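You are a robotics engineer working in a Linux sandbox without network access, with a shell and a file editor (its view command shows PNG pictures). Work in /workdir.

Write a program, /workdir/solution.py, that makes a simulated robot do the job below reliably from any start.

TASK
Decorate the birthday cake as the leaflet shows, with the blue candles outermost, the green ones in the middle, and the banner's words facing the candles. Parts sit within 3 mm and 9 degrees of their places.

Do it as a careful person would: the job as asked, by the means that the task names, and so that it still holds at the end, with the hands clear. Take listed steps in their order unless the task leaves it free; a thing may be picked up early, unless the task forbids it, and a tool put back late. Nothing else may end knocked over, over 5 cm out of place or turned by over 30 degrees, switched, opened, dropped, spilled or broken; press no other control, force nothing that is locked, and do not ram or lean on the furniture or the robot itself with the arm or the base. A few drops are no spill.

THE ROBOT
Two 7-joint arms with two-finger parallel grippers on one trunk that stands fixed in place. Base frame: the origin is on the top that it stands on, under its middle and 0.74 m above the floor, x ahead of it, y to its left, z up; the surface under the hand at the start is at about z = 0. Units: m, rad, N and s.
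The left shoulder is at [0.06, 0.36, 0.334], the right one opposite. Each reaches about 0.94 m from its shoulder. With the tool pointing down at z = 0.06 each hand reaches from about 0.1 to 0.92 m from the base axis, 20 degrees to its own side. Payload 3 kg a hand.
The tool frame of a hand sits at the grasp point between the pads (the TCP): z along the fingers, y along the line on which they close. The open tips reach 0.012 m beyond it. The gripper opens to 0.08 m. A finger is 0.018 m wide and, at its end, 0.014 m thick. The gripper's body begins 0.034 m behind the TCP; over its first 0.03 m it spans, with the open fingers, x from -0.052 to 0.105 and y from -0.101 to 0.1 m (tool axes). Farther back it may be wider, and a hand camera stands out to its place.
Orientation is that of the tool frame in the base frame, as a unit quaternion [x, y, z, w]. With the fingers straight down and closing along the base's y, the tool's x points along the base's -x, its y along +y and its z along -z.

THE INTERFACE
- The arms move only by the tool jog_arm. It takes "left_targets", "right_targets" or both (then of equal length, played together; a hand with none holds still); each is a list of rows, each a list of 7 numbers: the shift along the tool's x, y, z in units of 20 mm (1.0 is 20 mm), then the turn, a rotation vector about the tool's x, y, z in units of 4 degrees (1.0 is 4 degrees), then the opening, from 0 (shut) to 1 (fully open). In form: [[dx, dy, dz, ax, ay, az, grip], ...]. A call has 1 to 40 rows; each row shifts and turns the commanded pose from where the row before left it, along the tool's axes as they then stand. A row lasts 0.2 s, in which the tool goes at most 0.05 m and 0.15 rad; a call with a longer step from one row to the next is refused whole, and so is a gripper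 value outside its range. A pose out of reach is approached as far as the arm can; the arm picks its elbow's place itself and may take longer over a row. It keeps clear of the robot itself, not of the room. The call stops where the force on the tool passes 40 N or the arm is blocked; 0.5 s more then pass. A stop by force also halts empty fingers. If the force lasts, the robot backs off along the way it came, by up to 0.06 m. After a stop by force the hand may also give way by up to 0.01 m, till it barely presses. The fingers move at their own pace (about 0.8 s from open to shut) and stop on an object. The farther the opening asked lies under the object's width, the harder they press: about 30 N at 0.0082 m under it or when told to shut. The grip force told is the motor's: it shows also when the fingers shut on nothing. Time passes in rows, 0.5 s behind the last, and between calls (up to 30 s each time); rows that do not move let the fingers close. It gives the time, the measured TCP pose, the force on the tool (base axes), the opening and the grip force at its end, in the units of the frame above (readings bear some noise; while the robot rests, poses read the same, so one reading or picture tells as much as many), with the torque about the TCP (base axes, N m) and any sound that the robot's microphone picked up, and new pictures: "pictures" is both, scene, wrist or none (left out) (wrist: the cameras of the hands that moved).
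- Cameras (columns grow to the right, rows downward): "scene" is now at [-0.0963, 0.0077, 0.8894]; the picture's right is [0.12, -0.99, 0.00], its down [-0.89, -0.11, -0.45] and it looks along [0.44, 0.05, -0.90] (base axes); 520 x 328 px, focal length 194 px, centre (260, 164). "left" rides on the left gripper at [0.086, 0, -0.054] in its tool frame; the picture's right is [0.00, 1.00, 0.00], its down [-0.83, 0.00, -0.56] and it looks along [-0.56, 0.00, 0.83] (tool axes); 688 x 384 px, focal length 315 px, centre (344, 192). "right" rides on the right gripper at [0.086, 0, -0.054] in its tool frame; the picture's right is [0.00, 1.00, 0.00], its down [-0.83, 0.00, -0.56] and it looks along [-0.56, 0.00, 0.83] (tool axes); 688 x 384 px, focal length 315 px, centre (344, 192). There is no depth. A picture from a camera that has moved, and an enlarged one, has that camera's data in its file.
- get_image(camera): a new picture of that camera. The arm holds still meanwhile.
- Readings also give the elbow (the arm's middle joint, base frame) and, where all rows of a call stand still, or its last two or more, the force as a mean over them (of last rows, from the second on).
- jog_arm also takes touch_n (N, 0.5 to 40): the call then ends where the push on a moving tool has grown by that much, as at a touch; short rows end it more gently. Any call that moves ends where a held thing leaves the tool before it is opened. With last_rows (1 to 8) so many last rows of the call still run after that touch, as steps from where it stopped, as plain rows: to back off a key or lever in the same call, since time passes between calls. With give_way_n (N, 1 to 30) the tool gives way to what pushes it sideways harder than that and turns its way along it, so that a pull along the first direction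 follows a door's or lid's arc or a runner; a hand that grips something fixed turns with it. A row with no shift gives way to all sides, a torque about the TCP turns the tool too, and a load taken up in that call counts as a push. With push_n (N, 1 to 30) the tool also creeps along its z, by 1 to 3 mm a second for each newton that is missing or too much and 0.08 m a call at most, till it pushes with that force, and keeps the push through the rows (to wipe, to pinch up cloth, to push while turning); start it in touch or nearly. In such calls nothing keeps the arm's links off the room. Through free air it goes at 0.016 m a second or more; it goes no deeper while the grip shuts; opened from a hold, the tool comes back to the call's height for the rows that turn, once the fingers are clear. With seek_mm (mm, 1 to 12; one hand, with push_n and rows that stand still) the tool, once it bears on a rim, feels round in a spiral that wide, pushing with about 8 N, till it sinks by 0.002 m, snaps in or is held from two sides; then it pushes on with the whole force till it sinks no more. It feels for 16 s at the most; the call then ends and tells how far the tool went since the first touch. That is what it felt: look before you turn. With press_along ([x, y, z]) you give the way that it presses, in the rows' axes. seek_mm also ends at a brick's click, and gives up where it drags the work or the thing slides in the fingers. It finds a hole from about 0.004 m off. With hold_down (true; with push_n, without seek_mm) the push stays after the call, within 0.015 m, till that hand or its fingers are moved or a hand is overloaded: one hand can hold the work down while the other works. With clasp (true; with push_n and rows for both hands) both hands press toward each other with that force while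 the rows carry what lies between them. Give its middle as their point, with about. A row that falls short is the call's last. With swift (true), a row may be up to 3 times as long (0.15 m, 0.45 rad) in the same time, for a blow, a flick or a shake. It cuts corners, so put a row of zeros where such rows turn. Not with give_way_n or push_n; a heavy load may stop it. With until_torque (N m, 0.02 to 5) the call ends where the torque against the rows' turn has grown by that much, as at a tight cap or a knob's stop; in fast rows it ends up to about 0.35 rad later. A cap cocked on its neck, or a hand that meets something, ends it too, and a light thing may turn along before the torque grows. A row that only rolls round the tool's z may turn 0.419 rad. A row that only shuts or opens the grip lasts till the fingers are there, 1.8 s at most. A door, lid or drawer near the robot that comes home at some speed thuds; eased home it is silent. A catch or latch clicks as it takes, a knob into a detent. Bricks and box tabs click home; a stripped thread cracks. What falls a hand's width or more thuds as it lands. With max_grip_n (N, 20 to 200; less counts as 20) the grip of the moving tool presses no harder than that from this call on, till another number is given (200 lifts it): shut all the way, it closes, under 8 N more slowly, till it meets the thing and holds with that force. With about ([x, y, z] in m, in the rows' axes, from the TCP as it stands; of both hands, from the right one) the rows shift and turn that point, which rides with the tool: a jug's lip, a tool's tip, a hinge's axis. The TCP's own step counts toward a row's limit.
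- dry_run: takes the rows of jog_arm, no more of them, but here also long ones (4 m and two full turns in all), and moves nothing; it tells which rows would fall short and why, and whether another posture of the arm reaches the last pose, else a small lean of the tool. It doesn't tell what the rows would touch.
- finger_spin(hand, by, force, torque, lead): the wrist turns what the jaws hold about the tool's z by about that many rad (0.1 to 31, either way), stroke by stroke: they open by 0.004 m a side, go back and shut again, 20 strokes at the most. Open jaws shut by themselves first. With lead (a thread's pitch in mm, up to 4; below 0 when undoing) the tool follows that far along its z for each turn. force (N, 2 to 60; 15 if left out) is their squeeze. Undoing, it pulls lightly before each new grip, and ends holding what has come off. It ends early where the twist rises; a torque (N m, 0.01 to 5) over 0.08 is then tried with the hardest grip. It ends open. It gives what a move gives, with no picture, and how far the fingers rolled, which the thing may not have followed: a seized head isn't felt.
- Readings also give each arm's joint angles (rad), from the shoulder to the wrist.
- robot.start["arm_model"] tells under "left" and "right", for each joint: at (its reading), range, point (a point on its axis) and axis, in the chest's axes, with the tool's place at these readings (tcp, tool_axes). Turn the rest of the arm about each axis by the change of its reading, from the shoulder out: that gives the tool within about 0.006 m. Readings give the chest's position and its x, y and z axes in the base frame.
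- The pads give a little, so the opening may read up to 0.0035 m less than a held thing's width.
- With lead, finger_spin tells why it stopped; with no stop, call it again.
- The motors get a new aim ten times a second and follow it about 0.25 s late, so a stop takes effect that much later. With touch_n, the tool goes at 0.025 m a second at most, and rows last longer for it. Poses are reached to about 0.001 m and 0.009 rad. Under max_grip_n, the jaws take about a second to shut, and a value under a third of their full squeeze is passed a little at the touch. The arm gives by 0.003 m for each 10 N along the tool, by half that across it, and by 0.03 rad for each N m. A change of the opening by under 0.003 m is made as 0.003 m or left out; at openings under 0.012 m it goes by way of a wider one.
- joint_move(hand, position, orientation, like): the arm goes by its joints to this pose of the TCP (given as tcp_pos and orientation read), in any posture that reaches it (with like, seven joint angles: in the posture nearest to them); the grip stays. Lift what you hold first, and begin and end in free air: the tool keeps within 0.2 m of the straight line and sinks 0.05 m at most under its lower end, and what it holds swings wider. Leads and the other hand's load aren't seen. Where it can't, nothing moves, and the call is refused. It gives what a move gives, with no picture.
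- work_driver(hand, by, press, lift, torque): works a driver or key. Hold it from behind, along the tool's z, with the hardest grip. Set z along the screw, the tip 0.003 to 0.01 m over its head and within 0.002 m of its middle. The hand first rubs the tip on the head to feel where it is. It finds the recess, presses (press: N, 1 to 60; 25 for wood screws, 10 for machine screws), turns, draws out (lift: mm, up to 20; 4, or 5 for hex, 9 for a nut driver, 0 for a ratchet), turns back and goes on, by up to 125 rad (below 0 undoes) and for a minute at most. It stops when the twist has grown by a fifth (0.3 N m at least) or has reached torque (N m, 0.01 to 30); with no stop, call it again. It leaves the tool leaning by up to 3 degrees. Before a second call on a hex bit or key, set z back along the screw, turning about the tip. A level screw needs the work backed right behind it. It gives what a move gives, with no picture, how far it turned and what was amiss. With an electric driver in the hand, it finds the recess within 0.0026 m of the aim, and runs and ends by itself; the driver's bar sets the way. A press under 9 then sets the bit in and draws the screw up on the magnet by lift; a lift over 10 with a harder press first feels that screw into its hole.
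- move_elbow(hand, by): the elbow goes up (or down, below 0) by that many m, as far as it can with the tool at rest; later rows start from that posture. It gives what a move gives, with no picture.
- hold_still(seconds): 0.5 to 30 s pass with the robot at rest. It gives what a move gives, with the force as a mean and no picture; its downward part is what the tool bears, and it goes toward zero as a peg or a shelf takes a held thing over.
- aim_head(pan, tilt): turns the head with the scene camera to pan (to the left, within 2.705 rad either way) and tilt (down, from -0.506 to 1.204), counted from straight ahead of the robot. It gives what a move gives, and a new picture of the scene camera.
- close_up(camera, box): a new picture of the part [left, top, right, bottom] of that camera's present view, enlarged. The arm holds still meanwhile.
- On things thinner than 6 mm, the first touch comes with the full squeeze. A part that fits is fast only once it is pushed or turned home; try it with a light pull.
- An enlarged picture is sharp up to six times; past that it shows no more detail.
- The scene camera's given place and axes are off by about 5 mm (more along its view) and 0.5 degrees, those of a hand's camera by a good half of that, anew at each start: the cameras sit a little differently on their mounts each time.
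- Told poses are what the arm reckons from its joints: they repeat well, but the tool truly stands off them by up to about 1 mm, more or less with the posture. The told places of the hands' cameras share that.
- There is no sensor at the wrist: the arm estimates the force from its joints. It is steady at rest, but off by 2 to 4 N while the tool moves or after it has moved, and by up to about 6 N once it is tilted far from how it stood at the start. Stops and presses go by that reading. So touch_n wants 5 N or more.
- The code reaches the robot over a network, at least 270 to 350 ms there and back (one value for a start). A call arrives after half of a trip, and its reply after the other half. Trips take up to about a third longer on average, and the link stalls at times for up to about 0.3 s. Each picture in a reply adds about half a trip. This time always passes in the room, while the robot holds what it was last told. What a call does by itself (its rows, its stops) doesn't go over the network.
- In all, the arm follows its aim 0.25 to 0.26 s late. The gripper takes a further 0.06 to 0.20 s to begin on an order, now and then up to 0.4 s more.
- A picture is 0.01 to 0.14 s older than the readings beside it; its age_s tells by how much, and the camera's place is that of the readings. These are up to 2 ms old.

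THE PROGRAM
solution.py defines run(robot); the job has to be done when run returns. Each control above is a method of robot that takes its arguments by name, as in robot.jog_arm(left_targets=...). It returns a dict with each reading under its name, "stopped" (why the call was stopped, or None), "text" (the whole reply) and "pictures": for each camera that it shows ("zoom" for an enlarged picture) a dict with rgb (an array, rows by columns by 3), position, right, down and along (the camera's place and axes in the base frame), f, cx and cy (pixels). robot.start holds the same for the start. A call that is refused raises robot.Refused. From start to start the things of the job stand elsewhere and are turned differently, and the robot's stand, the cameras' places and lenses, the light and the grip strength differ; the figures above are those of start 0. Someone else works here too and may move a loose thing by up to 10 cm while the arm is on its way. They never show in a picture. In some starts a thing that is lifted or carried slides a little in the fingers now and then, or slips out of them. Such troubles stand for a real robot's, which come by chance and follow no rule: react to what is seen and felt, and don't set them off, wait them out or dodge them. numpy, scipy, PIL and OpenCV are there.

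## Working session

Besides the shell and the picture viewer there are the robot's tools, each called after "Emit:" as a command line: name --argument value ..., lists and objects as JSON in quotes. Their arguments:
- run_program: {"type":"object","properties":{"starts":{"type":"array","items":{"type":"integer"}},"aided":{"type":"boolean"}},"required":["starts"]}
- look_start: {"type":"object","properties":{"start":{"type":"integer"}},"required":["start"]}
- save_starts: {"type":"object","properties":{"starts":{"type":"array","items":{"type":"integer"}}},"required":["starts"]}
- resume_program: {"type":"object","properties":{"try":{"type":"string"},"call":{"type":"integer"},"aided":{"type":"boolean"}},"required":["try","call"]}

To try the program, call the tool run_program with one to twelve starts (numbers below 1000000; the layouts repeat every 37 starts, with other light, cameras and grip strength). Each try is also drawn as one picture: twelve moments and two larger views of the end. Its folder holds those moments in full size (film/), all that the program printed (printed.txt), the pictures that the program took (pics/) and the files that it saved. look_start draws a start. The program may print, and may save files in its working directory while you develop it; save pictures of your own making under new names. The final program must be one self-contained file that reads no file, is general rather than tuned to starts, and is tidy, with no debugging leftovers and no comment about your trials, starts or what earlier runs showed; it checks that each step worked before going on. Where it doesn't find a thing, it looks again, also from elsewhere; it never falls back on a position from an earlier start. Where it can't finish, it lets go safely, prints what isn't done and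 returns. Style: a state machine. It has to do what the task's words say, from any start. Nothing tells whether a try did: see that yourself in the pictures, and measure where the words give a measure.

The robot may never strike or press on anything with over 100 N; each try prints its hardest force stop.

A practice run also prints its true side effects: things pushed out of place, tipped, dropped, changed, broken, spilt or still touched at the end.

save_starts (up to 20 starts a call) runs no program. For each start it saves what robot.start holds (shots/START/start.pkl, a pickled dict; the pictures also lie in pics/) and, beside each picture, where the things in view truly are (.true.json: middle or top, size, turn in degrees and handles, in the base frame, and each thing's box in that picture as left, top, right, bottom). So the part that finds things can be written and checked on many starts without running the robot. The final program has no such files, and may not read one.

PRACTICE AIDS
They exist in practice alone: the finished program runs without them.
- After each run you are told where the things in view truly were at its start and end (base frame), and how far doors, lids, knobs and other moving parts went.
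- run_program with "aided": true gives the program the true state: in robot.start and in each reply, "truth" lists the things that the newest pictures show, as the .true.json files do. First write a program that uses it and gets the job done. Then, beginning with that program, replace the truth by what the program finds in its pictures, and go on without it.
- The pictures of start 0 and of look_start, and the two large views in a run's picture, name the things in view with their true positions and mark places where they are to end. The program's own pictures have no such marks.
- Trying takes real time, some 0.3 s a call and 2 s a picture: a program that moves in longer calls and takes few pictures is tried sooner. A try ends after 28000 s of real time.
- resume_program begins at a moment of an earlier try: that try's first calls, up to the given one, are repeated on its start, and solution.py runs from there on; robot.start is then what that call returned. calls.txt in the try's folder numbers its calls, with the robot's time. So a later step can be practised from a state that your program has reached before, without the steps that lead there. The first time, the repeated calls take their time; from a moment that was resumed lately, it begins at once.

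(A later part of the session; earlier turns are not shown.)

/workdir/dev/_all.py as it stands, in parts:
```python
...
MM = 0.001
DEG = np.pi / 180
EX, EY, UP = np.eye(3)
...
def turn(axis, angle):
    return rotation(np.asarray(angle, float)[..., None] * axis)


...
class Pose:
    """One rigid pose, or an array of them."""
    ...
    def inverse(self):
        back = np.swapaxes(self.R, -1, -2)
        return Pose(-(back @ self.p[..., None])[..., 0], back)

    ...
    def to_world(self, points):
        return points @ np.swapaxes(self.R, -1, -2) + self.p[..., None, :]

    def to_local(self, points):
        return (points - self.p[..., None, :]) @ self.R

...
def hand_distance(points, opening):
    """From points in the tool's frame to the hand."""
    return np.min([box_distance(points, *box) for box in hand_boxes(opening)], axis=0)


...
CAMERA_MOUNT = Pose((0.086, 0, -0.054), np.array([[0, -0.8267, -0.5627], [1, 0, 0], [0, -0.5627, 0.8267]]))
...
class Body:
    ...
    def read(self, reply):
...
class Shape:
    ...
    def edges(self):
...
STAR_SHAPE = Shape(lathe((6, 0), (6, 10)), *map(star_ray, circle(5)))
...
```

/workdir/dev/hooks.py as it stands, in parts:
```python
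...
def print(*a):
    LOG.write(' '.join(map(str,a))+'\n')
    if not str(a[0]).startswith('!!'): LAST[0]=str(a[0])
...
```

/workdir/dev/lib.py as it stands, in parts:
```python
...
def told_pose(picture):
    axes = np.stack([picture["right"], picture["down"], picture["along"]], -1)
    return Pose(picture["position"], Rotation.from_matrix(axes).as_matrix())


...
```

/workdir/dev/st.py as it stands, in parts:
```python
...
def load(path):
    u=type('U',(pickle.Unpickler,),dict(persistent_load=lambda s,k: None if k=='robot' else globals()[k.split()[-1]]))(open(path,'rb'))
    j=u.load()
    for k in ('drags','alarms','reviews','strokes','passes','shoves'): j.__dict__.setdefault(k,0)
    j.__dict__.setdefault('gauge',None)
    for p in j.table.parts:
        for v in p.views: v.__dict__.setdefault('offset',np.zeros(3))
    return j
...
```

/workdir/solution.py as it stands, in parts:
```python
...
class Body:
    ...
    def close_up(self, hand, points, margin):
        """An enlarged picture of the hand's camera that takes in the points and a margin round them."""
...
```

```bash
cd /workdir; cat src/i_crew.py
```

```text
# ---------------------------------------------------------------- the two arms at the table

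GRIP_FORCE = 20
TOUCH_FORCE = 5
BUMP_FORCE = 9
# The room round its feet that the robot keeps its hands out of.
BASE_ROOMS = [(*MAST[:2], 0.13, 0.12)] + [(*shoulder[:2], 0.101, 0.15) for shoulder in SHOULDER.values()]


@dataclass
class Load:
    """A part in a hand."""
    hand: str
    part: Part
    hold: Hold


class Crew(Body):
    """Moves the arms among the things on the table, and takes pictures with what is known to stand in the way."""

    def __init__(self, robot, table, rng):
        super().__init__(robot)
        self.table, self.rng = table, rng
        self.load = None

    def holds_part(self, hand):
        return self.load is not None and self.load.hand == hand

    def carried(self):
        """The held part, at its present pose."""
        self.load.part.pose = self.tool[self.load.hand] @ self.load.hold.tool.inverse()
        return self.load.part

    def note_grasp(self, pose):
        """Takes a measured pose of the held part as its place in the fingers."""
        self.load.hold = Hold(pose.inverse() @ self.tool[self.load.hand], self.load.hold.width, 0.0)
        self.carried()

    def check_load(self):
        if self.load and self.opening[self.load.hand] < max(self.load.hold.width - 5 * MM, MM):
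            part, self.load = self.carried(), None
            raise Lost(part, "has slipped out of the fingers")

    def jog(self, hand, *targets, **options):
        stopped = super().jog(hand, *targets, **options)
        self.check_load()
        return stopped

    def joint_move(self, hand, q, splits=3):
        try:
            return super().joint_move(hand, q, splits)
        finally:
            self.check_load()

    def load_balls(self, hand):
        if not self.holds_part(hand):
            return NO_BALLS
        return moved_balls(self.load.hold.tool.inverse(), self.load.part.shape.balls)

    def fixed_space(self, without=()):
        space = self.table.space([*without, self.load.part] if self.load else without)
        return replace(space, drums=space.drums + BASE_ROOMS, refused=self.refused[-3:])

    def space_beside(self, hand, stations=None, space=None):
        """The free space with this hand's arm in it, where it is or at the stations."""
        space = space or self.fixed_space()
        for q in [self.q[hand]] if stations is None else stations:
            space = space.with_arm(hand, q, self.opening[hand], self.load_balls(hand))
        return space

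    def try_travel(self, hand, goal):
        """Goes to the posture if there is a way past the other arm as it stands. Returns its success."""
        spaces = self.fixed_space(), self.space_beside(OTHER[hand], space=open_space())
        route = find_route(spaces, hand, self.q[hand], goal, self.opening[hand], self.load_balls(hand), self.rng)
        return route and all(self.joint_move(hand, piece) for q in route for piece in pieces(hand, self.q[hand], q))

    def travel(self, hand, stations):
        """Goes to the first of the postures; the other arm first makes way for all of them."""
        other = OTHER[hand]
        for attempt in range(4):
            if attempt:
                self.make_way(other, [self.q[hand], *stations])
            if attempt == 3:
                self.make_way(hand)
            space = self.space_beside(other, space=open_space())
            gap = space.gaps(hand, stations, self.opening[hand], self.load_balls(hand))[:2].min()
            if gap > (0.0 if attempt else 0.03) and self.try_travel(hand, stations[0]):
                return
        raise Trouble(f"the {hand} arm finds no way")

    def make_way(self, hand, stations=None):
        """Takes the arm up and out to its own side, clear of the other arm at the stations."""
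        count, side = 300, SIDE[hand]
        spots = self.rng.uniform((0.15, 0.2, 0.4), (0.55, 0.7, 0.65), (count, 3))
        tools = Pose(spots * (1, side, 1), rotation(self.rng.normal(size=(count, 3)) * (0.3, 0.3, 0.8)) @ TOOL_DOWN)
        space = self.space_beside(OTHER[hand], stations)
        cost = 4 * norm(spots - (0.4, 0.55, 0.5))
        search = partial(postures, space, hand, [tools], self.opening[hand], cost, self.q[hand], most=3)
        return any(self.try_travel(hand, posture.q[0]) for posture in search(least=0.035) or search(least=0.015))

    def steer(self, hand, *targets, **options):
        """Like jog, but allows for how far the tool stands off its commanded pose."""
        offset = self.tool[hand].inverse() @ self.aim[hand]
        return self.jog(hand, *(target @ offset for target in targets), **options)

    def arm_screens(self, hand, q):
        return [Thing(hand_shape(round(self.opening[hand], 3)), tool_pose(hand, q)),
                Balls(with_radius(arm_balls(hand, q), ARM_BALLS[:, 4]))]

    def shoot(self, hand, points=None, margin=0.008):
        """A picture, or a close-up of the points."""
        view = self.picture(hand) if points is None else self.close_up(hand, points, margin)
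        if self.load:
            self.carried()
        fingers = Thing(hand_shape(round(self.opening[hand], 3), 6), self.tool[hand])
        view.in_way = [fingers, *self.arm_screens(OTHER[hand], self.q[OTHER[hand]])]
        view.screens = self.table.screens()
        view.doubt = 0.3 * MM + 0.004 * (view.pose.p[2] if points is None else norm(np.mean(points, 0) - view.pose.p))
        return view

    def eyes_round(self, target, distances, elevations, count=900):
        """Random places for a camera round the target."""
        rise, distance = self.rng.uniform(*elevations, count)[:, None] * DEG, self.rng.uniform(*distances, count)
        directions = np.cos(rise) * heading(self.rng.uniform(-np.pi, np.pi, count)) + np.sin(rise) * UP
        return target + distance[:, None] * directions

    def lookouts(self, hand, space, points, eyes, screens, cost=0.0, most=4):
        """Postures from which the hand's camera has the points in sight."""
        tools = view_poses(points.mean(0), eyes, self.rng)
        local = (tools @ CAMERA_MOUNT).to_local(points)
        framed = (np.abs(local[..., :2] / local[..., 2:] + (0, 0.13)) < (0.95, 0.42)).all(-1)
        hidden = 1 - np.mean(framed.T & [in_sight(screens, eyes, point, 1.5 * MM) for point in points], axis=0)
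        cost = np.where(hidden < 0.5, cost + 6 * hidden, np.inf)
        sides = (np.arctan2(*(eyes - points.mean(0))[:, :2].T) / (40 * DEG) + 5).astype(int)
        return postures(space, hand, [tools], self.opening[hand], cost, self.q[hand], sides, 0.025, most)

    def look_at(self, points, eyes, cost=0.0, without=()):
        """Brings whichever free hand does it best to one of the eyes, and returns that hand, or None."""
        space, screens = self.fixed_space(), self.table.screens(without)
        found = [(posture, hand) for hand in HANDS if not self.holds_part(hand)
                 for posture in self.lookouts(hand, space, points, eyes, screens, cost, 2)]
        for posture, hand in sorted(found, key=lambda pair: pair[0].cost):
            try:
                self.travel(hand, posture.q)
            except Trouble as trouble:
                print(trouble)
                continue
            other = OTHER[hand]
            if not in_sight(self.arm_screens(other, self.q[other]), points, self.camera(hand).p, 0.02).all():
                self.make_way(other)
            return hand
        return None


class Gauge:
    """Views of a seat from the working hand's camera and from the free hand's, which is moved about for it."""

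    def __init__(self, crew, seat, reach):
        self.crew, self.seat, self.reach, self.observer = crew, seat, reach, OTHER[reach.hand]
        self.marks, self.found = crew.table.marks(seat), []
        self.latest = {}  # the last view of each camera, from which the next one takes its offset

    @property
    def mouths(self):
        return mouths_of(self.marks)

    def move_observer(self, tool, part, others):
        """To where the seat shows beside the working hand at this tool pose, from another side than the others."""
        crew, reach, mouths, is_hole = self.crew, self.reach, self.mouths, not self.seat.on
        points = np.concatenate([mouths + rise * UP for rise in (0.002, 0.008, 0.018 if is_hole else -0.006)])
        screens = crew.table.screens([part, *self.marks]) + crew.arm_screens(reach.hand, reach.q[2])[1:]
        screens.append(Thing(hand_shape(round(crew.opening[reach.hand], 3)), tool))
        eyes = crew.eyes_round(mouths.mean(0), (0.15, 0.42), (17, 58) if is_hole else (8, 45), 2000)
        sights = mouths.mean(0) - eyes
        cost = 5 * np.max([dot(unit(sights), unit(mouths.mean(0) - other)) ** 2 for other in others], axis=0)
        cost += 4 * norm(sights) + 2 * (unit(sights)[:, 2] + (0.5 if is_hole else 0.35)) ** 2
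        cost += 8 * ~in_sight(screens, eyes, points[0], 2.5 * MM)
        space = crew.space_beside(reach.hand, reach.q[1:])
        self.latest.pop(self.observer, None)
        for attempt in range(2):
            if attempt:
                crew.make_way(self.observer, reach.q[1:])
            for posture in crew.lookouts(self.observer, space, points, eyes, screens, cost, 4):
                if crew.try_travel(self.observer, posture.q[0]):
                    return
        raise Trouble(f"the {self.observer} camera gets no view of the seat")

    def view(self, hand, points):
        view, earlier = self.crew.shoot(hand, points), self.latest.get(hand)
        if earlier and earlier.offset.any():
            view.shift(earlier.offset, 0.4 * MM)
        self.latest[hand] = view
        return view

    def register(self, views):
        """Finds the seat's marks, and shifts the views till they agree on them. Tells which show which mark."""
        shown = []
        for mark in self.marks:
            shift, tilt = (0.3 * MM, 0.4 * DEG) if mark in self.found else (2.5 * MM, 1.5 * DEG)
            turns = [tilt * mark.pose.x, tilt * mark.pose.y] if self.seat.on else []
            freedom = Freedom(mouths_of([mark])[0], [shift * EX, shift * EY, 0.4 * shift * UP], turns)
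            clear = [view.without(mark, self.crew.table.base_of(self.seat)) for view in views]
            fit = fit_pose(mark.shape, mark.pose, freedom, clear, self.crew.rng, 2500)
            shown.append(fit.borne_out(18 if self.seat.on else 6.5))
            if shown[-1].any():
                mark.pose = fit.pose
                self.found.append(mark)
            for view, pixels in compress(zip(views, fit.shifts), shown[-1]):
                view.shift(-view.pose.R[:, :2] @ pixels / view.scale_at(mark.middle), 0.08 * MM)
        for view in views:
            if not view.offset.any():
                view.doubt = 2 * MM
        return np.array(shown)

    def spread(self, views, shown):
        """The sine of the widest angle between views that show a mark, for the mark that is worst off."""
        sights = unit(np.array([view.pose.p for view in views]) - self.mouths.mean(0))
        sines = norm(np.cross(sights[:, None], sights))
        return min(sines[np.ix_(good, good)].max(initial=0) for good in shown)
```

```bash
cd /workdir; cat > dev/t_star2.py <<'E'
exec(open('/workdir/dev/lib.py').read())
run='runs/028_start160'
cake=Pose(np.array([.257,-.209,0]),turn(UP,7.6*DEG))
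for sx in (60,-60):
  star=cake@Pose(np.array([sx*MM,.048,.186]))
  pts=star.to_world(np.concatenate([STAR_SHAPE.corners,STAR_SHAPE.edges[0]]))
  print('star',star.p)
  for n in [522,527,528,530,531,537,541,542,543,544,546,547,555,556,562,563,565,570,575,576,577,578]:
    f=glob.glob(f'{run}/pics/{n}_*.json')[0]; p=json.load(open(f))
    tool=told_pose(p)@CAMERA_MOUNT.inverse()
    loc=tool.to_local(pts); d=hand_distance(loc,0.024)
    print(n,f.split('_')[-1][:-5],tool.p,tool.z,tool.y,'gap mm',round(d.min()*1e3,1),loc[d.argmin()]*1e3)
E
python dev/t_star2.py; cat src/h_plan.py
```

```text
star [ 0.3101 -0.1535  0.186 ]
522 zoom [0.1726 0.0122 0.1012] [-0.3414  0.2016 -0.9181] [-0.5585 -0.8291  0.0257] gap mm 89.1 [ 133.5919   71.948  -176.4751]
527 zoom [ 0.3868 -0.2824  0.2225] [-0.1474  0.9653 -0.2159] [-0.8421 -0.2369 -0.4846] gap mm 126.5 [-36.6832  25.3996 134.7171]
528 zoom [ 0.3852 -0.1862  0.1848] [-0.6706 -0.7329  0.1147] [ 0.6786 -0.6685 -0.3043] gap mm 42.2 [ -4.3438 -69.4582  19.065 ]
530 zoom [ 0.3811 -0.2401  0.2147] [-0.1783  0.9575 -0.2267] [-0.8525 -0.2654 -0.4503] gap mm 85.3 [-34.3629  24.8713  92.4049]
531 zoom [ 0.3852 -0.1861  0.1848] [-0.6705 -0.733   0.1148] [ 0.6787 -0.6684 -0.3043] gap mm 42.2 [ -4.3542 -69.3955  19.1371]
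537 zoom [ 0.3758 -0.2118  0.2074] [-0.1862  0.9561 -0.2264] [-0.8505 -0.2722 -0.4501] gap mm 58.6 [-34.7219  24.064   63.0468]
541 left [ 0.3025 -0.0567  0.2533] [-0.4897 -0.8084 -0.3268] [ 0.7218 -0.1656 -0.6721] gap mm 77.7 [-37.0262  40.4173  81.8555]
542 right [ 0.2517 -0.2782  0.1889] [-0.68    0.1678 -0.7138] [-0.2337 -0.9723 -0.0059] gap mm 24.1 [  -6.103  -126.4648  -25.7007]
543 zoom [ 0.2517 -0.2782  0.1889] [-0.68    0.1678 -0.7138] [-0.2338 -0.9723 -0.0059] gap mm 24.0 [  -6.1128 -126.4577  -25.7009]
544 zoom [ 0.3025 -0.0567  0.2533] [-0.4897 -0.8084 -0.3267] [ 0.7219 -0.1658 -0.6719] gap mm 77.7 [-37.0143  40.4598  81.8536]
546 zoom [ 0.2511 -0.2802  0.132 ] [-0.6987  0.1746 -0.6939] [-0.233  -0.9724 -0.01  ] gap mm 26.3 [ -29.5632 -131.1676  -55.7563]
547 zoom [ 0.3026 -0.0567  0.2534] [-0.4896 -0.8085 -0.3266] [ 0.7218 -0.1657 -0.6719] gap mm 77.7 [-36.8812  40.4385  81.9561]
555 zoom [ 0.2863 -0.2885  0.1443] [-0.6937  0.1723 -0.6993] [-0.2333 -0.9724 -0.0082] gap mm 31.5 [ -33.3625 -131.5338  -23.9812]
556 zoom [ 0.3025 -0.0567  0.2533] [-0.4897 -0.8084 -0.3268] [ 0.7219 -0.1657 -0.6719] gap mm 77.7 [-37.0113  40.4452  81.8606]
562 right [0.1222 0.1272 0.1268] [-0.1057 -0.0889 -0.9905] [ 0.7141  0.6863 -0.1378] gap mm 274.1 [-319.9352  -81.3714  -77.8596]
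563 zoom [0.1222 0.1272 0.1268] [-0.1056 -0.0889 -0.9905] [ 0.7142  0.6863 -0.1377] gap mm 274.1 [-319.9371  -81.3664  -77.8447]
565 zoom [0.1192 0.1267 0.0678] [-0.0586 -0.116  -0.9916] [ 0.6979  0.7055 -0.1237] gap mm 281.3 [-325.6018  -93.2015 -121.0893]
570 zoom [0.1163 0.121  0.0987] [-0.0585 -0.1161 -0.9916] [ 0.6979  0.7054 -0.1237] gap mm 277.1 [-322.4714  -83.3119  -91.2291]
575 left [ 0.2072 -0.0854  0.199 ] [-0.3749 -0.4905 -0.7867] [ 0.9229 -0.2782 -0.2663] gap mm 32.9 [-40.4682 113.8192  -6.038 ]
576 right [ 0.2883 -0.277   0.1856] [-0.5533  0.7467 -0.3692] [ 0.8055  0.5925 -0.0091] gap mm 91.4 [31.8756 86.6352 75.7807]
577 zoom [ 0.2883 -0.277   0.1856] [-0.5533  0.7467 -0.3692] [ 0.8055  0.5925 -0.009 ] gap mm 91.4 [31.8661 86.6303 75.7801]
578 zoom [ 0.2073 -0.0854  0.199 ] [-0.3752 -0.4905 -0.7866] [ 0.9228 -0.2783 -0.2666] gap mm 32.9 [-40.4855 113.7298  -6.0299]
star [ 0.1912 -0.1694  0.186 ]
522 zoom [0.1726 0.0122 0.1012] [-0.3414  0.2016 -0.9181] [-0.5585 -0.8291  0.0257] gap mm 50.0 [  58.2959  141.1149 -154.89  ]
527 zoom [ 0.3868 -0.2824  0.2225] [-0.1474  0.9653 -0.2159] [-0.8421 -0.2369 -0.4846] gap mm 185.5 [-96.6517 129.3185 136.9244]
528 zoom [ 0.3852 -0.1862  0.1848] [-0.6706 -0.7329  0.1147] [ 0.6786 -0.6685 -0.3043] gap mm 143.9 [  30.2924 -144.0807  106.6343]
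530 zoom [ 0.3811 -0.2401  0.2147] [-0.1783  0.9575 -0.2267] [-0.8525 -0.2654 -0.4503] gap mm 149.2 [-91.0178 130.485   98.4193]
531 zoom [ 0.3852 -0.1861  0.1848] [-0.6705 -0.733   0.1148] [ 0.6787 -0.6684 -0.3043] gap mm 143.9 [  30.2852 -144.0307  106.6943]
537 zoom [ 0.3758 -0.2118  0.2074] [-0.1862  0.9561 -0.2264] [-0.8505 -0.2722 -0.4501] gap mm 125.5 [-91.5123 129.5456  70.0254]
541 left [ 0.3025 -0.0567  0.2533] [-0.4897 -0.8084 -0.3268] [ 0.7218 -0.1656 -0.6721] gap mm 135.4 [ 13.3684 -23.6981 147.194 ]
542 right [ 0.2517 -0.2782  0.1889] [-0.68    0.1678 -0.7138] [-0.2337 -0.9723 -0.0059] gap mm 75.6 [-64.6113 -94.8848  31.4386]
543 zoom [ 0.2517 -0.2782  0.1889] [-0.68    0.1678 -0.7138] [-0.2338 -0.9723 -0.0059] gap mm 75.6 [-64.6194 -94.8729  31.4375]
544 zoom [ 0.3025 -0.0567  0.2533] [-0.4897 -0.8084 -0.3267] [ 0.7219 -0.1658 -0.6719] gap mm 135.4 [ 13.3633 -23.6649 147.196 ]
546 zoom [ 0.2511 -0.2802  0.132 ] [-0.6987  0.1746 -0.6939] [-0.233  -0.9724 -0.01  ] gap mm 84.0 [-94.5805 -95.2026  11.1981]
547 zoom [ 0.3026 -0.0567  0.2534] [-0.4896 -0.8085 -0.3266] [ 0.7218 -0.1657 -0.6719] gap mm 135.5 [ 13.5129 -23.6836 147.2884]
555 zoom [ 0.2863 -0.2885  0.1443] [-0.6937  0.1723 -0.6993] [-0.2333 -0.9724 -0.0082] gap mm 114.8 [-120.8383  -97.1874   27.4804]
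556 zoom [ 0.3025 -0.0567  0.2533] [-0.4897 -0.8084 -0.3268] [ 0.7219 -0.1657 -0.6719] gap mm 135.4 [ 13.3692 -23.6845 147.1959]
562 right [0.1222 0.1272 0.1268] [-0.1057 -0.0889 -0.9905] [ 0.7141  0.6863 -0.1378] gap mm 227.8 [-249.082  -177.208   -63.8777]
563 zoom [0.1222 0.1272 0.1268] [-0.1056 -0.0889 -0.9905] [ 0.7142  0.6863 -0.1377] gap mm 227.8 [-249.0842 -177.2044  -63.8708]
565 zoom [0.1192 0.1267 0.0678] [-0.0586 -0.116  -0.9916] [ 0.6979  0.7055 -0.1237] gap mm 233.8 [-251.7874 -187.4045 -112.2813]
570 zoom [0.1163 0.121  0.0987] [-0.0585 -0.1161 -0.9916] [ 0.6979  0.7054 -0.1237] gap mm 227.5 [-248.6603 -177.5187  -82.4347]
575 left [ 0.2072 -0.0854  0.199 ] [-0.3749 -0.4905 -0.7867] [ 0.9229 -0.2782 -0.2663] gap mm 66.2 [-63.1371  17.7178  46.039 ]
576 right [ 0.2883 -0.277   0.1856] [-0.5533  0.7467 -0.3692] [ 0.8055  0.5925 -0.0091] gap mm 123.5 [ 74.1258  -1.9348 114.5436]
577 zoom [ 0.2883 -0.277   0.1856] [-0.5533  0.7467 -0.3692] [ 0.8055  0.5925 -0.009 ] gap mm 123.5 [ 74.119   -1.9384 114.5431]
578 zoom [ 0.2073 -0.0854  0.199 ] [-0.3752 -0.4905 -0.7866] [ 0.9228 -0.2783 -0.2666] gap mm 66.2 [-63.1409  17.6435  46.0808]


# ---------------------------------------------------------------- choosing holds

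STANDOFF = 0.05  # behind a hold, along the tool
RISE = 0.05  # of the entry over the standoff
LIFT = 0.08
HOVER = 5 * MM  # of a part over its seat
PASS_COST = 3.0


@dataclass
class Reach:
    """A way for a hand to come to a part or its seat, with the postures at entry, standoff, hold and lift."""
    hand: str
    hold: Hold
    tool: Pose
    q: np.ndarray
    cost: float


def stations_of(tool):
    standoff = tool.shifted(-STANDOFF * tool.z)
    return [standoff.shifted(RISE * UP), standoff, tool, tool.shifted(LIFT * UP)]


def reaches(space, hand, poses, holds, costs, near, most):
    """The best reach for each of the holds on a part that may count as being at any of the poses."""
    found = []
    for opening in {hold.opening for hold in holds}:
        which, spin = grid([i for i, hold in enumerate(holds) if hold.opening == opening], np.arange(len(poses.p)))
        tools = poses[spin] @ join([hold.tool for hold in holds])[which]
        cost = np.broadcast_to(costs, (len(poses.p), len(holds)))[spin, which]
        found += [Reach(hand, holds[which[p.index]], tools[p.index], p.q, p.cost)
                  for p in postures(space, hand, stations_of(tools), opening, cost, near, which, most=most)]
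    return sorted(found, key=lambda reach: reach.cost)


def pinches(space, hand, part, near, rng, count=700):
    """Reaches that nip a lying part from above, whichever way it lies: good enough to drag it."""
    points, centre = part.pose.to_world(part.shape.balls[:, :3]), part.pose.at(*part.shape.centroid)
    found = []
    for width in (0.024, 0.036, 0.05, 0.07):
        opening = Hold(Pose(), width, 0.0).opening
        yaw, lean, roll, along, across = rng.uniform(-1, 1, (5, count)) * [[np.pi], [0.9], [0.12], [0.006], [0.5]]
        axes = turn(UP, yaw) @ turn(EY, lean) @ turn(EX, roll) @ TOOL_DOWN
        across *= width - 0.02
        tools = Pose(centre, axes) @ Pose(np.stack([along, across, np.full(count, -PAD_MIDDLE)], -1))
        lowest = tools.to_world(hand_points(opening))[..., 2].min(-1)
        tools = tools.shifted((points[:, 2].min() + 2 * MM - lowest)[:, None] * UP)
        local, core = tools.to_local(points), tools.to_local(centre[None])[:, 0]
        play = np.min([hand_distance(local + back * UP, opening).min(-1) for back in (0, 0.012, 0.025)], axis=0)
        fits = (play > 2.5 * MM) & (np.abs(core[:, 0]) < 6 * MM) & (core[:, 2] < 11 * MM)
        for shut in np.arange(0.01, opening, 0.02):
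            fits &= space.hand_clearance(tools, shut) > 0
        cost = 2 * np.abs(tools.y @ part.pose.z) + lean ** 2 + 40 * np.abs(across) + 100 * np.abs(core[:, 0])
        stations = [*stations_of(tools)[:3], stations_of(tools)[1]]
        for p in postures(space, hand, stations, opening, np.where(fits, cost, np.inf), near, most=1):
            found.append(Reach(hand, Hold(part.pose.inverse() @ tools[p.index], width, 0.0, False),
                               tools[p.index], p.q, p.cost))
    return found


def cramping(space, spots):
    """How much stands in the way of a hand that comes down on the spots."""
    rings = np.concatenate([radius * heading(circle(12)) + rise * UP
                            for radius, rise in ((0.025, 0.015), (0.045, 0.025), (0.07, 0.045), (0.11, 0.05))])
    to_shoulder = np.min([norm((spots - shoulder)[:, :2]) for shoulder in SHOULDER.values()], axis=0)
    return 12 * (space.distance(spots[:, None] + rings) < 0.012).mean(-1) + 20 * np.maximum(0.27 - to_shoulder, 0)


def rake_stroke(table, space, hand, load, part, rng, count=4000):
    """Postures and tool poses with which a held stick sweeps a part into the open, or None."""
    centre = part.pose.at(*part.shape.centroid)
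    bearing, slope, spin = rng.uniform(-np.pi, np.pi, (3, count))
    lean, lead, push = rng.uniform((0, 0.012, 0.035), (1.1, 0.04, 0.08), (count, 3)).T[..., None]
    way, axis = heading(bearing), np.cos(lean) * UP + np.sin(lean) * heading(slope)
    spot = np.array([*centre[:2], part.corners[:, 2].min()])
    tips = spot - lead * way + 0.01 * UP - 0.005 * axis / np.cos(lean)
    start = Pose(tips, swing(UP, axis) @ turn(UP, spin)) @ load.hold.tool
    stroke = [start.shifted(share * (lead + push) * way) for share in (0, 0.25, 0.5, 0.75, 1)]
    path = [start.shifted(LIFT * UP), *stroke, stroke[-1].shifted(0.035 * UP)]
    cost = sum(cramping(space, spot + share * push * way) for share in (0.4, 1))
    cost += np.abs(dot(axis, way)) - lean[:, 0] + 30 * lead[:, 0]
    stick = moved_balls(load.hold.tool.inverse(), load.part.shape.balls)[::2, :3]
    for tools, touched in zip(path, [[]] * 2 + [[part]] * 5):
        live = np.nonzero(np.isfinite(cost))[0]
        gaps = table.space([load.part, *touched]).distance(tools[live].to_world(stick)).min(-1, initial=1)
        cost[live[gaps < 1.5 * MM]] = np.inf
    for posture in postures(space, hand, path, load.hold.opening, cost, least=3 * MM, most=1):
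        return posture.q, [tools[posture.index] for tools in stroke]
    return None


def seating_cost(kind, hold):
    """Upright holds are better, and so are those from which the hand's camera sees past the part to its seat."""
    view = View(hold.tool @ CAMERA_MOUNT, FOCAL_LENGTH, PICTURE_SIZE / 2)
    points = np.concatenate([kind.tips, kind.tips - 0.012 * UP])
    fingers = Thing(hand_shape(round(hold.width, 3), 6), hold.tool)
    seen = view.contains(view.project(points), 15) & ~fingers.hides(points, view.pose.p, MM)
    steep = np.clip((32 * DEG - angle_between(view.pose.p, UP)) / (10 * DEG), 0, 1)
    return hold.cost + 0.3 * angle_between(hold.tool.z, -UP) ** 2 + max(steep, 2 - 2 * seen.mean())


def seat_reaches(table, space, hand, seat, holds, finely):
    """The best reach for each of the holds. A fine search tries more turns, and letting go a little higher."""
    kind, marks = seat.kind, table.marks(seat)
    spins, shares = grid(circle(kind.turns * (3 if finely and kind.is_round else 1)), (0, 0.1, 0.2) if finely else (0,))
    poses = table.seat_pose(seat, marks) @ Pose(R=turn(UP, spins))
    hovering = poses.shifted((seat.sink + HOVER) * UP)[:, None] @ join([hold.tool for hold in holds])
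    eyes = (hovering @ CAMERA_MOUNT).p.reshape(-1, 3)
    screens = table.screens(marks + table.spare_parts(kind, seat.colour))
    seen = np.mean([in_sight(screens, eyes, mouth + 3 * MM * UP, 2 * MM) for mouth in mouths_of(marks)], axis=0)
    whims = 0.25 * seat.failures * (1 + np.cos(spins + table.rng.uniform(-np.pi, np.pi)))
    costs = [seating_cost(kind, hold) for hold in holds] + 1.5 * (1 - seen).reshape(-1, len(holds))
    if not seat.on:
        costs += 10 * np.maximum(SIDE[hand] * hovering.z[..., 1] - 0.45, 0)  # this side is the other camera's
    poses = poses.shifted((kind.drop + shares[:, None] * seat.sink) * UP)
    return reaches(space, hand, poses, holds, costs + (whims + 7 * shares)[:, None], None, len(holds))


def can_pass(kind, first, second):
    """A rough test whether two hands find room on the part with these holds."""
    others = kind.spins @ second.tool
    apart = norm(others.at(0, 0, PAD_MIDDLE) - first.tool.at(0, 0, PAD_MIDDLE)) > 0.02
    return (apart & (angle_between(others.z, first.tool.z) > 85 * DEG)).any()


def onward_costs(table, space, seat):
    """For each hand and hold, what it costs to seat the part from there, with up to three passes."""
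    kind, holds = seat.kind, seat.kind.holds
    costs = {hand: np.full(len(holds), np.inf) for hand in HANDS}
    for hand in HANDS:
        found = seat_reaches(table, space, hand, seat, holds, False)
        if seat.failures or len(found) < len(holds) / 4:
            found = seat_reaches(table, space, hand, seat, holds, True)
        for reach in found:
            costs[hand][holds.index(reach.hold)] = reach.cost
    passes = np.array([[PASS_COST + a.cost if can_pass(kind, a, b) else np.inf for b in holds] for a in holds])
    for _ in range(3):
        costs = {hand: np.minimum(costs[hand], (passes + costs[OTHER[hand]]).min(1)) for hand in HANDS}
    return costs


def pass_stations(tool):
    return [tool.shifted(-back * tool.z) for back in (0.075, 0.03, 0)]


def pass_plans(space, giver, held, part, onward, rng, count=5000):
    """Yields ways to pass the part on: the giver's reach and the taker's, the best first."""
    taker, kind = OTHER[giver], part.kind
    which, spin = grid(np.nonzero(np.isfinite(onward))[0], np.arange(kind.turns))
    if not len(which):
        return
    takes = held.tool.inverse() @ kind.spins[spin] @ join([hold.tool for hold in kind.holds])[which]
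    gaps = np.zeros(len(which))
    for opening in {hold.opening for hold in kind.holds}:
        alike = np.array([kind.holds[i].opening == opening for i in which])
        if alike.any():
            gaps[alike] = hand_gaps(takes[alike], opening, held.opening)
    pair_costs = np.where(gaps > 1.5 * MM, onward[which] + 1.5 * np.maximum(1 - gaps / 0.005, 0), np.inf)
    pair_costs += np.maximum(angle_between(takes.z, -UP) - 60 * DEG, 0)
    if np.isinf(pair_costs.min()):
        return
    chances = np.exp(pair_costs.min() - pair_costs)
    pair = rng.choice(len(which), count, p=chances / chances.sum())
    across = unit(-SIDE[giver] * EY + 0.35 * rng.normal(size=(count, 3)))
    axes = turn(across, rng.uniform(-np.pi, np.pi, count)) @ swing(unit(UP - takes.z[pair]), across)
    gives = Pose(rng.uniform((0.25, -0.2, 0.18), (0.55, 0.2, 0.4), (count, 3)), axes)
    tools = gives @ takes[pair]
    sights = [unit(gives.p - pose.at(*CAMERA_MOUNT.p)) for pose in (gives, tools)]
    costs = pair_costs[pair] + least_strain(taker, tools) + 3 * gives.p[:, 2] + dot(*sights) ** 2
    costs[space.distance(gives.p) < 0.06] = np.inf
    backs = gives.shifted(-STANDOFF * gives.z)
    for give in postures(space, giver, [gives, backs], held.opening, costs, least=0.02, most=40):
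        hold, tool = kind.holds[which[pair[give.index]]], tools[[give.index]]
        stations = pass_stations(tool)
        if sweep_clearance(space, stations, hold.opening)[0] < 0.02:
            continue
        shared = space.with_arm(giver, give.q[0], held.opening)
        for take in postures(shared, taker, stations, hold.opening):
            yield (Reach(giver, held, gives[give.index], give.q, give.cost),
                   Reach(taker, hold, tool[0], take.q, onward[which[pair[give.index]]]))


def hand_gaps(tools, opening, other_opening):
    """Between a hand that comes to the tool poses and another hand at the origin."""
    gaps = np.zeros(len(tools.p))
    facing = tools.z[:, 2] < 0.1
    tools = tools[facing]
    gaps[facing] = np.min([np.minimum(hand_distance(at.to_world(hand_points(opening)), other_opening).min(-1),
                                      hand_distance(at.to_local(hand_points(other_opening)), opening).min(-1))
                           for at in (tools, tools.shifted(-0.015 * tools.z))], axis=0)
    return gaps
```

```bash
cd /workdir; cat src/d_body.py; sed -n 1,200p src/g_table.py
```

```text
# ---------------------------------------------------------------- cameras and motion

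CAMERA_MOUNT = Pose((0.086, 0, -0.054), np.array([[0, -0.8267, -0.5627], [1, 0, 0], [0, -0.5627, 0.8267]]))
PICTURE_SIZE = np.array([688, 384])
FOCAL_LENGTH = 315
EDGE_BINS = 12
# Colours as the logarithms of red over green and of green over blue.
COLOURS = {"grey": (0, 0), "cream": (0.06, 0.15), "wood": (0.19, 0.35), "brown": (0.53, 0.6),
           "pink": (0.55, -0.14), "red": (1.25, -0.3), "yellow": (0.25, 0.9), "teal": (-0.45, 0.04),
           "blue": (-0.4, -0.27), "green": (-0.35, 0.6)}


class View:
    """A picture with the camera that took it, and what stood in its way."""

    def __init__(self, pose, f, centre, rgb=None):
        self.pose, self.f, self.centre, self.rgb = pose, f, np.asarray(centre, float), rgb
        self.size = PICTURE_SIZE if rgb is None else np.array(rgb.shape[1::-1])
        self.doubt = 0.8 * MM  # how far the picture may lie off
        self.offset = np.zeros(3)  # by which its place has been corrected
        self.in_way = []  # the robot's own parts that may hide things
        self.screens = []  # things that may hide others
        self.cast = 0.0  # the colour that grey takes on

    def without(self, *things):
        """The same view, for finding these things themselves."""
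        view = copy(self)
        view.screens = [screen for screen in self.screens if screen not in things]
        return view

    def shift(self, offset, doubt):
        self.pose, self.offset, self.doubt = self.pose.shifted(offset), self.offset + offset, doubt

    def project(self, points):
        local = (points - self.pose.p) @ self.pose.R
        return self.centre + self.f * local[..., :2] / np.maximum(local[..., 2:], 1e-3)

    def rays(self, pixels):
        flat = (np.asarray(pixels, float) - self.centre) / self.f
        return unit(np.concatenate([flat, np.ones_like(flat[..., :1])], -1) @ self.pose.R.T)

    def on_level(self, pixels, height):
        """Where the rays through pixels meet a level plane."""
        rays = self.rays(pixels)
        return self.pose.p + rays * ((height - self.pose.p[2]) / np.minimum(rays[..., 2], -1e-3))[..., None]

    def scale_at(self, point):
        """Pixels to the metre."""
        return self.f / max((point - self.pose.p) @ self.pose.z, 0.02)

    def contains(self, pixels, border=0):
        return ((pixels >= border) & (pixels <= self.size - 1 - border)).all(-1)

    def shows(self, points, margin=0.8 * MM):
        seen = self.contains(self.project(points), 2)
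        seen[seen] = in_sight(self.in_way + self.screens, points[seen], self.pose.p, margin)
        return seen

    def outline_length(self, thing):
        """How many millimetres of a thing's outline are in sight."""
        return thing.shape.outline(thing.pose, self.without(thing)).lengths.sum()

    def sample(self, image, pixels):
        if not len(pixels):
            return np.zeros(0)
        flat = np.asarray(pixels, np.float32).reshape(len(pixels), -1, 2)
        values = cv2.remap(image, flat, None, cv2.INTER_LINEAR, borderMode=cv2.BORDER_REPLICATE)
        return values.reshape(pixels.shape[:-1] + image.shape[2:])

    @cached_property
    def logs(self):
        return np.log(cv2.GaussianBlur(self.rgb.astype(np.float32), (0, 0), 0.7 + self.f / 2000) + 6)

    @property
    def chroma(self):
        return self.logs[..., :2] - self.logs[..., 1:]

    @cached_property
    def colour_numbers(self):
        chroma = self.chroma - self.cast
        return np.uint8(np.argmin([norm(chroma - np.float32(colour)) for colour in COLOURS.values()], axis=0))

    def mask(self, colour):
        """Where the picture shows a colour. White is grey that is brighter than what lies round it."""
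        if colour == "light":
            return self.logs[..., 1]
        if colour != "white":
            return np.float32(self.colour_numbers == list(COLOURS).index(colour))
        reach = 2 * int(9 * self.f / FOCAL_LENGTH) + 1
        above = cv2.morphologyEx(self.logs[..., 2], cv2.MORPH_TOPHAT, np.ones((reach, reach)))
        ground = cv2.blur(cv2.morphologyEx(self.logs[..., 2], cv2.MORPH_CLOSE, np.ones((5, 5))), (3 * reach, 3 * reach))
        return self.mask("grey") * (above > 0.3) * (self.logs[..., 2] > ground + 0.1)

    @cached_property
    def tensor(self):
        """The squared colour gradient (xx, xy, yy), in units of the picture's grain."""
        r, g, b = np.moveaxis(np.sqrt(self.rgb.astype(np.float32) + 10), -1, 0)
        tensor = 0
        for channel in (r + g + b, r - g, r + g - 2 * b):
            smooth = cv2.GaussianBlur(channel, (0, 0), 1.3)
            gx, gy = cv2.Sobel(smooth, -1, 1, 0), cv2.Sobel(smooth, -1, 0, 1)
            grain = max(1.48 * np.median(np.abs([gx[::3, ::3], gy[::3, ::3]])), 0.02)
            tensor = tensor + np.stack([gx * gx, gx * gy, gy * gy], -1) / np.float32(grain ** 2)
        return tensor

    @cached_property
    def edge_distance(self):
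        """For each bin of directions, the distance in pixels to the nearest edge that runs that way."""
        xx, xy, yy = np.moveaxis(self.tensor, -1, 0)
        angle = np.arctan2(2 * xy, xx - yy) / 2
        strength = 10 * np.sqrt((xx + yy + np.hypot(xx - yy, 2 * xy)) / 2)
        edges = cv2.Canny(np.int16(strength * np.cos(angle)), np.int16(strength * np.sin(angle)),
                          38, 65, L2gradient=True) > 0
        edges &= strength > 1.2 * cv2.GaussianBlur(strength, (0, 0), 3) + 15
        apart = np.abs(wrap(2 * angle[edges] - circle(EDGE_BINS)[:, None])) / 2
        clear = np.ones((EDGE_BINS,) + edges.shape, np.uint8)
        clear[:, edges] = apart > 15 * DEG
        return np.array([np.minimum(cv2.distanceTransform(c, cv2.DIST_L2, 3), 255) for c in clear], np.uint8)


def in_sight(screens, points, eye, margin):
    """Which of the straight lines from the eye to the points pass all screens."""
    seen = np.ones(len(points), bool)
    for screen in screens:
        seen[seen] = ~screen.hides(points[seen], eye, margin)
    return seen


def as_list(values):
    return [float(v) for v in values]


class Body:
    """The robot's controls, and what is known of its state."""

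    def __init__(self, robot):
        self.robot = robot
        self.tool, self.q, self.opening, self.force = {}, {}, {}, {}
        self.read(robot.start)
        self.aim = dict(self.tool)  # the commanded poses
        self.grip = dict(self.opening)  # the commanded openings
        self.mount_error = {hand: Pose() for hand in HANDS}
        self.cast = {hand: 0.0 for hand in HANDS}
        self.refused = []

    def read(self, reply):
        for hand in HANDS:
            if hand + "_tcp_pos" in reply:
                axes = Rotation.from_quat(reply[hand + "_orientation"]).as_matrix()
                self.tool[hand] = Pose(reply[hand + "_tcp_pos"], axes)
                self.q[hand] = np.array(reply[hand + "_joint angles"])
                self.opening[hand] = round(reply[hand + "_opening"], 4)
                self.force[hand] = np.array(reply[hand + "_contact_force"])

    def jog(self, hand, *targets, speed=0.2, opening=None, **options):
        """Moves along straight lines through the targets. Returns why it stopped early, or None."""
        if opening is not None:
            self.grip[hand] = opening
        grip = float(np.clip(self.grip[hand] / FULL_OPENING, 0, 1))
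        poses = [self.aim[hand]]
        for target in targets or poses[:1]:
            distance, angle = poses[-1].gap_to(target)
            count = int(max(distance / min(0.2 * speed, 0.048), angle / 0.12)) + 1
            line = poses[-1].toward(target, np.arange(1, count + 1) / count)
            poses += [line[i] for i in range(count)]
        steps = [a.inverse() @ b for a, b in zip(poses, poses[1:])]
        rows = [as_list([*s.p / 0.02, *rotation_vector(s.R) / (4 * DEG), grip]) for s in steps]
        for first in range(0, len(rows), 40):
            reply = self.robot.jog_arm(**{hand + "_targets": rows[first:first + 40]}, **options)
            self.read(reply)
            self.aim[hand] = poses[min(first + 40, len(rows))]
            if reply["stopped"]:
                self.aim[hand] = self.tool[hand]
                return reply["stopped"]
        return None

    def joint_move(self, hand, q, splits=3):
        """Goes straight to a posture; a move that is refused as a whole is made in pieces. Returns its success."""
        target = tool_pose(hand, q)
        try:
            reply = self.robot.joint_move(hand=hand, position=as_list(target.p), like=as_list(q),
                                          orientation=as_list(Rotation.from_matrix(target.R).as_quat()))
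        except self.robot.Refused:
            if not splits:
                self.refused.append((hand, q))
                return False
            return all(self.joint_move(hand, piece, splits - 1) for piece in ((self.q[hand] + q) / 2, q))
        self.read(reply)
        self.aim[hand] = self.tool[hand] if reply["stopped"] else target
        if reply["stopped"]:
            raise Trouble(f"the {hand} arm was stopped on its way: {reply['stopped']}")
        return True

    def view_from(self, hand, picture):
        """The picture's own axes are fresher than the last reading; its place is taken from that reading."""
        axes = np.stack([picture["right"], picture["down"], picture["along"]], -1)
        self.tool[hand] = Pose(self.tool[hand].p, Rotation.from_matrix(axes).as_matrix() @ CAMERA_MOUNT.R.T)
        centre = np.array([picture["cx"], picture["cy"]]) - 0.5
        view = View(self.camera(hand), picture["f"], centre, picture["rgb"])
        view.cast = self.cast[hand]
        return view

    def camera(self, hand):
        return self.tool[hand] @ CAMERA_MOUNT @ self.mount_error[hand]

    def picture(self, hand, box=None):
        if box is None:
            return self.view_from(hand, self.robot.get_image(camera=hand)["pictures"][hand])
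        reply = self.robot.close_up(camera=hand, box=[int(round(v)) for v in box])
        return self.view_from(hand, reply["pictures"]["zoom"])

    def close_up(self, hand, points, margin):
        """An enlarged picture of the hand's camera that takes in the points and a margin round them."""
        view, size = View(self.camera(hand), FOCAL_LENGTH, PICTURE_SIZE / 2), PICTURE_SIZE
        points = np.atleast_2d(points)
        pixels = view.project(points)
        low, high = pixels.min(0), pixels.max(0)
        share = ((high - low + 2 * margin * view.scale_at(points.mean(0))) / size).max()
        half = np.clip(share, 1 / 6, 1) * size / 2
        middle = np.clip((low + high) / 2, half, size - half)
        return self.picture(hand, [*(middle - half), *(middle + half)])


def view_poses(target, eyes, rng, spread=0.7):
    """Tool poses that put the hand's camera at the eyes, with the target somewhere in its clear field."""
    count = len(eyes)
    ray = unit(np.stack([rng.uniform(-0.9, 0.9, count) * spread, rng.uniform(-0.6, 0.3, count) * spread,
                         np.ones(count)], -1))
    sight = unit(target - eyes)
    axes = turn(sight, rng.uniform(-np.pi, np.pi, count)) @ swing(ray, sight)
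    return Pose(eyes, axes) @ CAMERA_MOUNT.inverse()




# ---------------------------------------------------------------- what is known of the table

MAST = (-0.1, 0.0, 0.11, 1.0)
ARM_BASES = [Thing(ARM_BASE_SHAPE, Pose(shoulder * (1, 1, 0))) for shoulder in SHOULDER.values()]


@dataclass(eq=False)
class Part(Thing):
    kind: Kind
    colour: str
    base: Thing = None  # the stand or the cake that it stands in
    views: list = field(default_factory=list)  # of it, as it lies loose
    failures: int = 0
    is_stuck: bool = None  # whether it lies where no fingers get at it


@dataclass(eq=False)
class Seat:
    """A place on the cake, in a hole or on other seats' parts, or else a hole in the stand."""
    kind: Kind
    spot: tuple
    colour: str
    on: tuple = ()
    in_stand: bool = False
    part: Part = None
    failures: int = 0

    @property
    def sink(self):
        return STAND_SINK if self.in_stand else self.kind.sink

    def __str__(self):
        return f"the {self.colour} {self.kind.name} " + ("in the stand" if self.in_stand else f"at {self.spot} mm")


def leaflet_seats():
    roses = [Seat(ROSE, spot, ROSE.colour) for spot in ROSE_SPOTS]
    posts = [Seat(POST, spot, POST.colour) for spot in POST_SPOTS]
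    banner = Seat(BANNER, (0, POST_SPOTS[0][1]), BANNER.colour, tuple(posts))
    stars = [Seat(STAR, post.spot, STAR.colour, (post,)) for post in posts]
    holders = [Seat(HOLDER, spot, HOLDER.colour) for spot in CANDLE_SPOTS]
    candles = [Seat(CANDLE, holder.spot, CANDLE_SPOTS[holder.spot], (holder,)) for holder in holders]
    return [*roses, *posts, banner, *stars, *holders, *candles]


def places(xs, ys, step, yaws=(0.0,)):
    return np.stack(grid(np.arange(*xs, step), np.arange(*ys, step), np.asarray(yaws)), -1)


def flat_freedom(thing, shift, spin):
    return Freedom(thing.pose.p, [shift * EX, shift * EY, 0.5 * MM * UP], [spin * UP])


def part_freedom(kind, pose, shift, rise, tilt, spin=None, pivot=None):
    """Shifts over the table and upward, tilts of the axis and, unless the part is round, turns about it."""
    turns = [tilt * pose.x, tilt * pose.y] + ([] if kind.is_round else [(spin or tilt) * pose.z])
    pivot = pose.at(*kind.shape.centroid) if pivot is None else pivot
    return Freedom(pivot, [shift * EX, shift * EY, rise * UP], turns)


def mouths_of(marks):
    return np.array([mark.pose.at(0, 0, mark.shape.corners[:, 2].max(initial=0)) for mark in marks])


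def colour_share(thing, colour, view):
    """How much of a thing's visible body shows the colour."""
    inside = [solid.middle + share * (solid.corners - solid.middle) for share in (0.15, 0.3, 0.45, 0.6, 0.75)
              for solid in thing.shape.solids if solid.hull.volume > 200 * MM ** 3]
    points = thing.pose.to_world(np.concatenate(inside))
    pixels = view.project(points[view.without(thing).shows(points)])
    return view.sample(view.mask("grey" if colour == "white" else colour), pixels).mean() if len(pixels) else 0.0


def wall_distance(views, outward, distances, line):
    """At which of the distances the dark table meets a light wall along the line, and how clearly."""
    lines, total, count = distances[:, None, None] * outward + line, 0, 10
    for view in views:
        seen = view.contains(view.project(lines), 4)
        wall, table = (view.sample(view.mask("light"), view.project(lines + by * outward)) for by in (0.008, -0.008))
        total, count = total + (np.clip((wall - table) / 0.25, -1, 1) * seen).sum(1), count + seen.sum(1)
    return distances[np.argmax(total / count)], np.max(total / count)


def clusters(points, area, least_area):
    """The middles of the thickest heaps of points, each of which stands for an area."""
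    while len(points):
        some = points[::len(points) // 300 + 1]
        near = norm(some[:, None] - points) < 0.014
        heap = points[near[near.sum(1).argmax()]]
        if len(heap) * area < least_area:
            return
        yield heap.mean(0)
        points = points[norm(points - heap.mean(0)) > 0.022]


class Table:
    def __init__(self, rng):
        self.rng = rng
        self.cake = self.stand = None
        self.boards, self.leaflets, self.clutter, self.parts = [], [], [], []
        self.seats = leaflet_seats()
        self.back_wall, self.right_wall = 0.69, -0.52

    @property
    def blocks(self):
        return [thing for thing in (self.stand, *self.boards, *self.clutter) if thing]

    @property
    def loose_parts(self):
        return [part for part in self.parts if not part.base]

    def space(self, without=()):
        space = Space(np.array([-0.5, self.right_wall, 0]), np.array([self.back_wall, 1.3, 1.4]), [MAST])
        for base in ARM_BASES:
            space.drums.append((*base.pose.p[:2], 0.08, 0.14))
            space.boxes.append((base.pose, np.array([-0.16, -0.098, 0]), np.array([0.025, 0.098, 0.025])))
        if not (self.cake and self.stand and self.leaflets):
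            for x, top in ((0.4, 0.28), (0.1, 0.2)):
                space.boxes.append((Pose(), np.array([x, -2, 0]), np.array([1, 2, top])))
            return space
        space.drums += [(*self.cake.pose.p[:2], 0.101, CAKE_TOP), (*self.cake.pose.p[:2], 0.111, 0.023),
                        (*self.cake.pose.p[:2], DRUM_RADIUS + MM, 0.013)]
        space.boxes += [(thing.pose, thing.shape.corners.min(0), thing.shape.corners.max(0)) for thing in self.blocks]
        for leaflet in self.leaflets:
            slope = leaflet.pose @ Pose(-0.096 * EX, turn(EY, 36 * DEG))
            space.boxes.append((slope, np.array([-0.008, -0.217, -0.006]), np.array([0.25, 0.217, 0.335])))
        space.balls = np.concatenate([moved_balls(self.cake.pose, BEADS), moved_balls(self.stand.pose, PEGS)] + [
            moved_balls(part.pose, part.shape.balls) for part in self.parts if part not in without])
        return space

    def screens(self, without=()):
        things = [self.cake, *self.blocks, *self.leaflets, *ARM_BASES, *self.parts]
        beads = [Balls(moved_balls(self.cake.pose, BEADS))] if self.cake else []
        return [thing for thing in things if thing and thing not in without] + beads

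    def ground(self, points):
        """The height of what a part would lie on."""
        height = np.where(norm(points[..., :2] - self.cake.pose.p[:2]) < 0.098, CAKE_TOP, 0.0)
        for board in (self.stand, *self.boards):
            size = board.shape.corners.max(0)
            height = np.where((np.abs(board.pose.to_local(points)[..., :2]) < size[:2]).all(-1), size[2], height)
        return height

    def levels_round(self, point):
        """The heights that a part at the point may rest on; next to an edge there are two."""
        return np.unique(self.ground(point + 0.016 * heading(circle(12))))

    def is_on_cake(self, part):
        return norm(part.middle[:2] - self.cake.pose.p[:2]) < 0.1

    def on_table(self, points):
        return box_distance(points, np.array([0.03, self.right_wall, -1]), np.array([self.back_wall, 1.0, 1])) < 0

    def shift(self, thing, pose):
        """Notes a new pose of the cake or the stand; what stands in it goes along."""
        motion = pose @ thing.pose.inverse()
        for moved in [thing] + [part for part in self.parts if part.base is thing]:
            moved.pose = motion @ moved.pose

    def marks(self, seat):
        """What the seat's part goes into or onto."""
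        mouth = Pose((*MM * np.array(seat.spot), STAND_TOP if seat.in_stand else CAKE_TOP))
        return [under.part for under in seat.on] or [Thing(Shape(hole(seat.kind)), self.base_of(seat).pose @ mouth)]

    def base_of(self, seat):
        return self.stand if seat.in_stand else self.cake

    def home_of(self, part):
        """The seat in the stand that a part stands in."""
        return Seat(part.kind, tuple(self.stand.pose.inverse().at(*part.pose.p)[:2] / MM), part.colour, in_stand=True)

    def seat_pose(self, seat, marks):
        mouths = mouths_of(marks)
        axis = unit(np.mean([mark.pose.z for mark in marks], axis=0) + 0.3 * UP)
        along = mouths[1] - mouths[0] if len(marks) > 1 else self.cake.pose.x
        across = unit(np.cross(axis, along * (1, 1, 0)))
        axes = np.stack([np.cross(across, axis), across, axis], -1)
        return Pose(mouths.mean(0) - (seat.kind.mouth + seat.sink) * axis, axes)

    def is_home(self, seat, marks, pose):
        """Whether a part that stands in the seat at this pose is far enough in, upright and turned the right way."""
        home = self.seat_pose(seat, marks)
        angle = angle_between(pose.z, UP) if seat.kind.is_round else (home @ seat.kind.spins).gap_to(pose)[1].min()
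        return (pose.p - home.p) @ home.z < 3.3 * MM and angle < 8 * DEG

    def stacked_on(self, seats):
        return [seat.part for seat in self.seats if seat.part and any(under in seats for under in seat.on)]

    def spare_parts(self, kind, colour):
        seated = [seat.part for seat in self.seats]
        return [part for part in self.parts if (part.kind, part.colour) == (kind, colour) and part not in seated]

    def missing(self):
        """The kinds and colours of which fewer parts are known than the cake needs."""
        wanted = [(seat.kind, seat.colour) for seat in self.seats if not seat.part]
        return [sort for sort in dict.fromkeys(wanted) if len(self.spare_parts(*sort)) < wanted.count(sort)]

    # ------------------------------------------------------------ the large things
```

```bash
cd /workdir; cp solution.py /tmp/solution_028.py; cat > dev/probe.py <<'E'
import numpy as np
def run(robot):
    s = robot.start
    for k, v in s.items():
        if k not in ("pictures", "text", "arm_model", "truth"):
            print(k, v)
    r = robot.get_image(camera="scene")
    p = r["pictures"]["scene"]
    d = np.array([0.31, -0.1535, 0.2]) - np.array(p["position"])
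    z = d @ p["along"]
    u, v = p["cx"] + p["f"] * (d @ p["right"]) / z, p["cy"] + p["f"] * (d @ p["down"]) / z
    r = robot.close_up(camera="scene", box=[int(u - 43), int(v - 27), int(u + 43), int(v + 27)])
    for t in r.get("truth", []):
        if "star" in t["name"] or "banner" in t["name"] or "post" in t["name"]:
            print(t)
E
cp dev/probe.py solution.py
```

```text
(no output)
```

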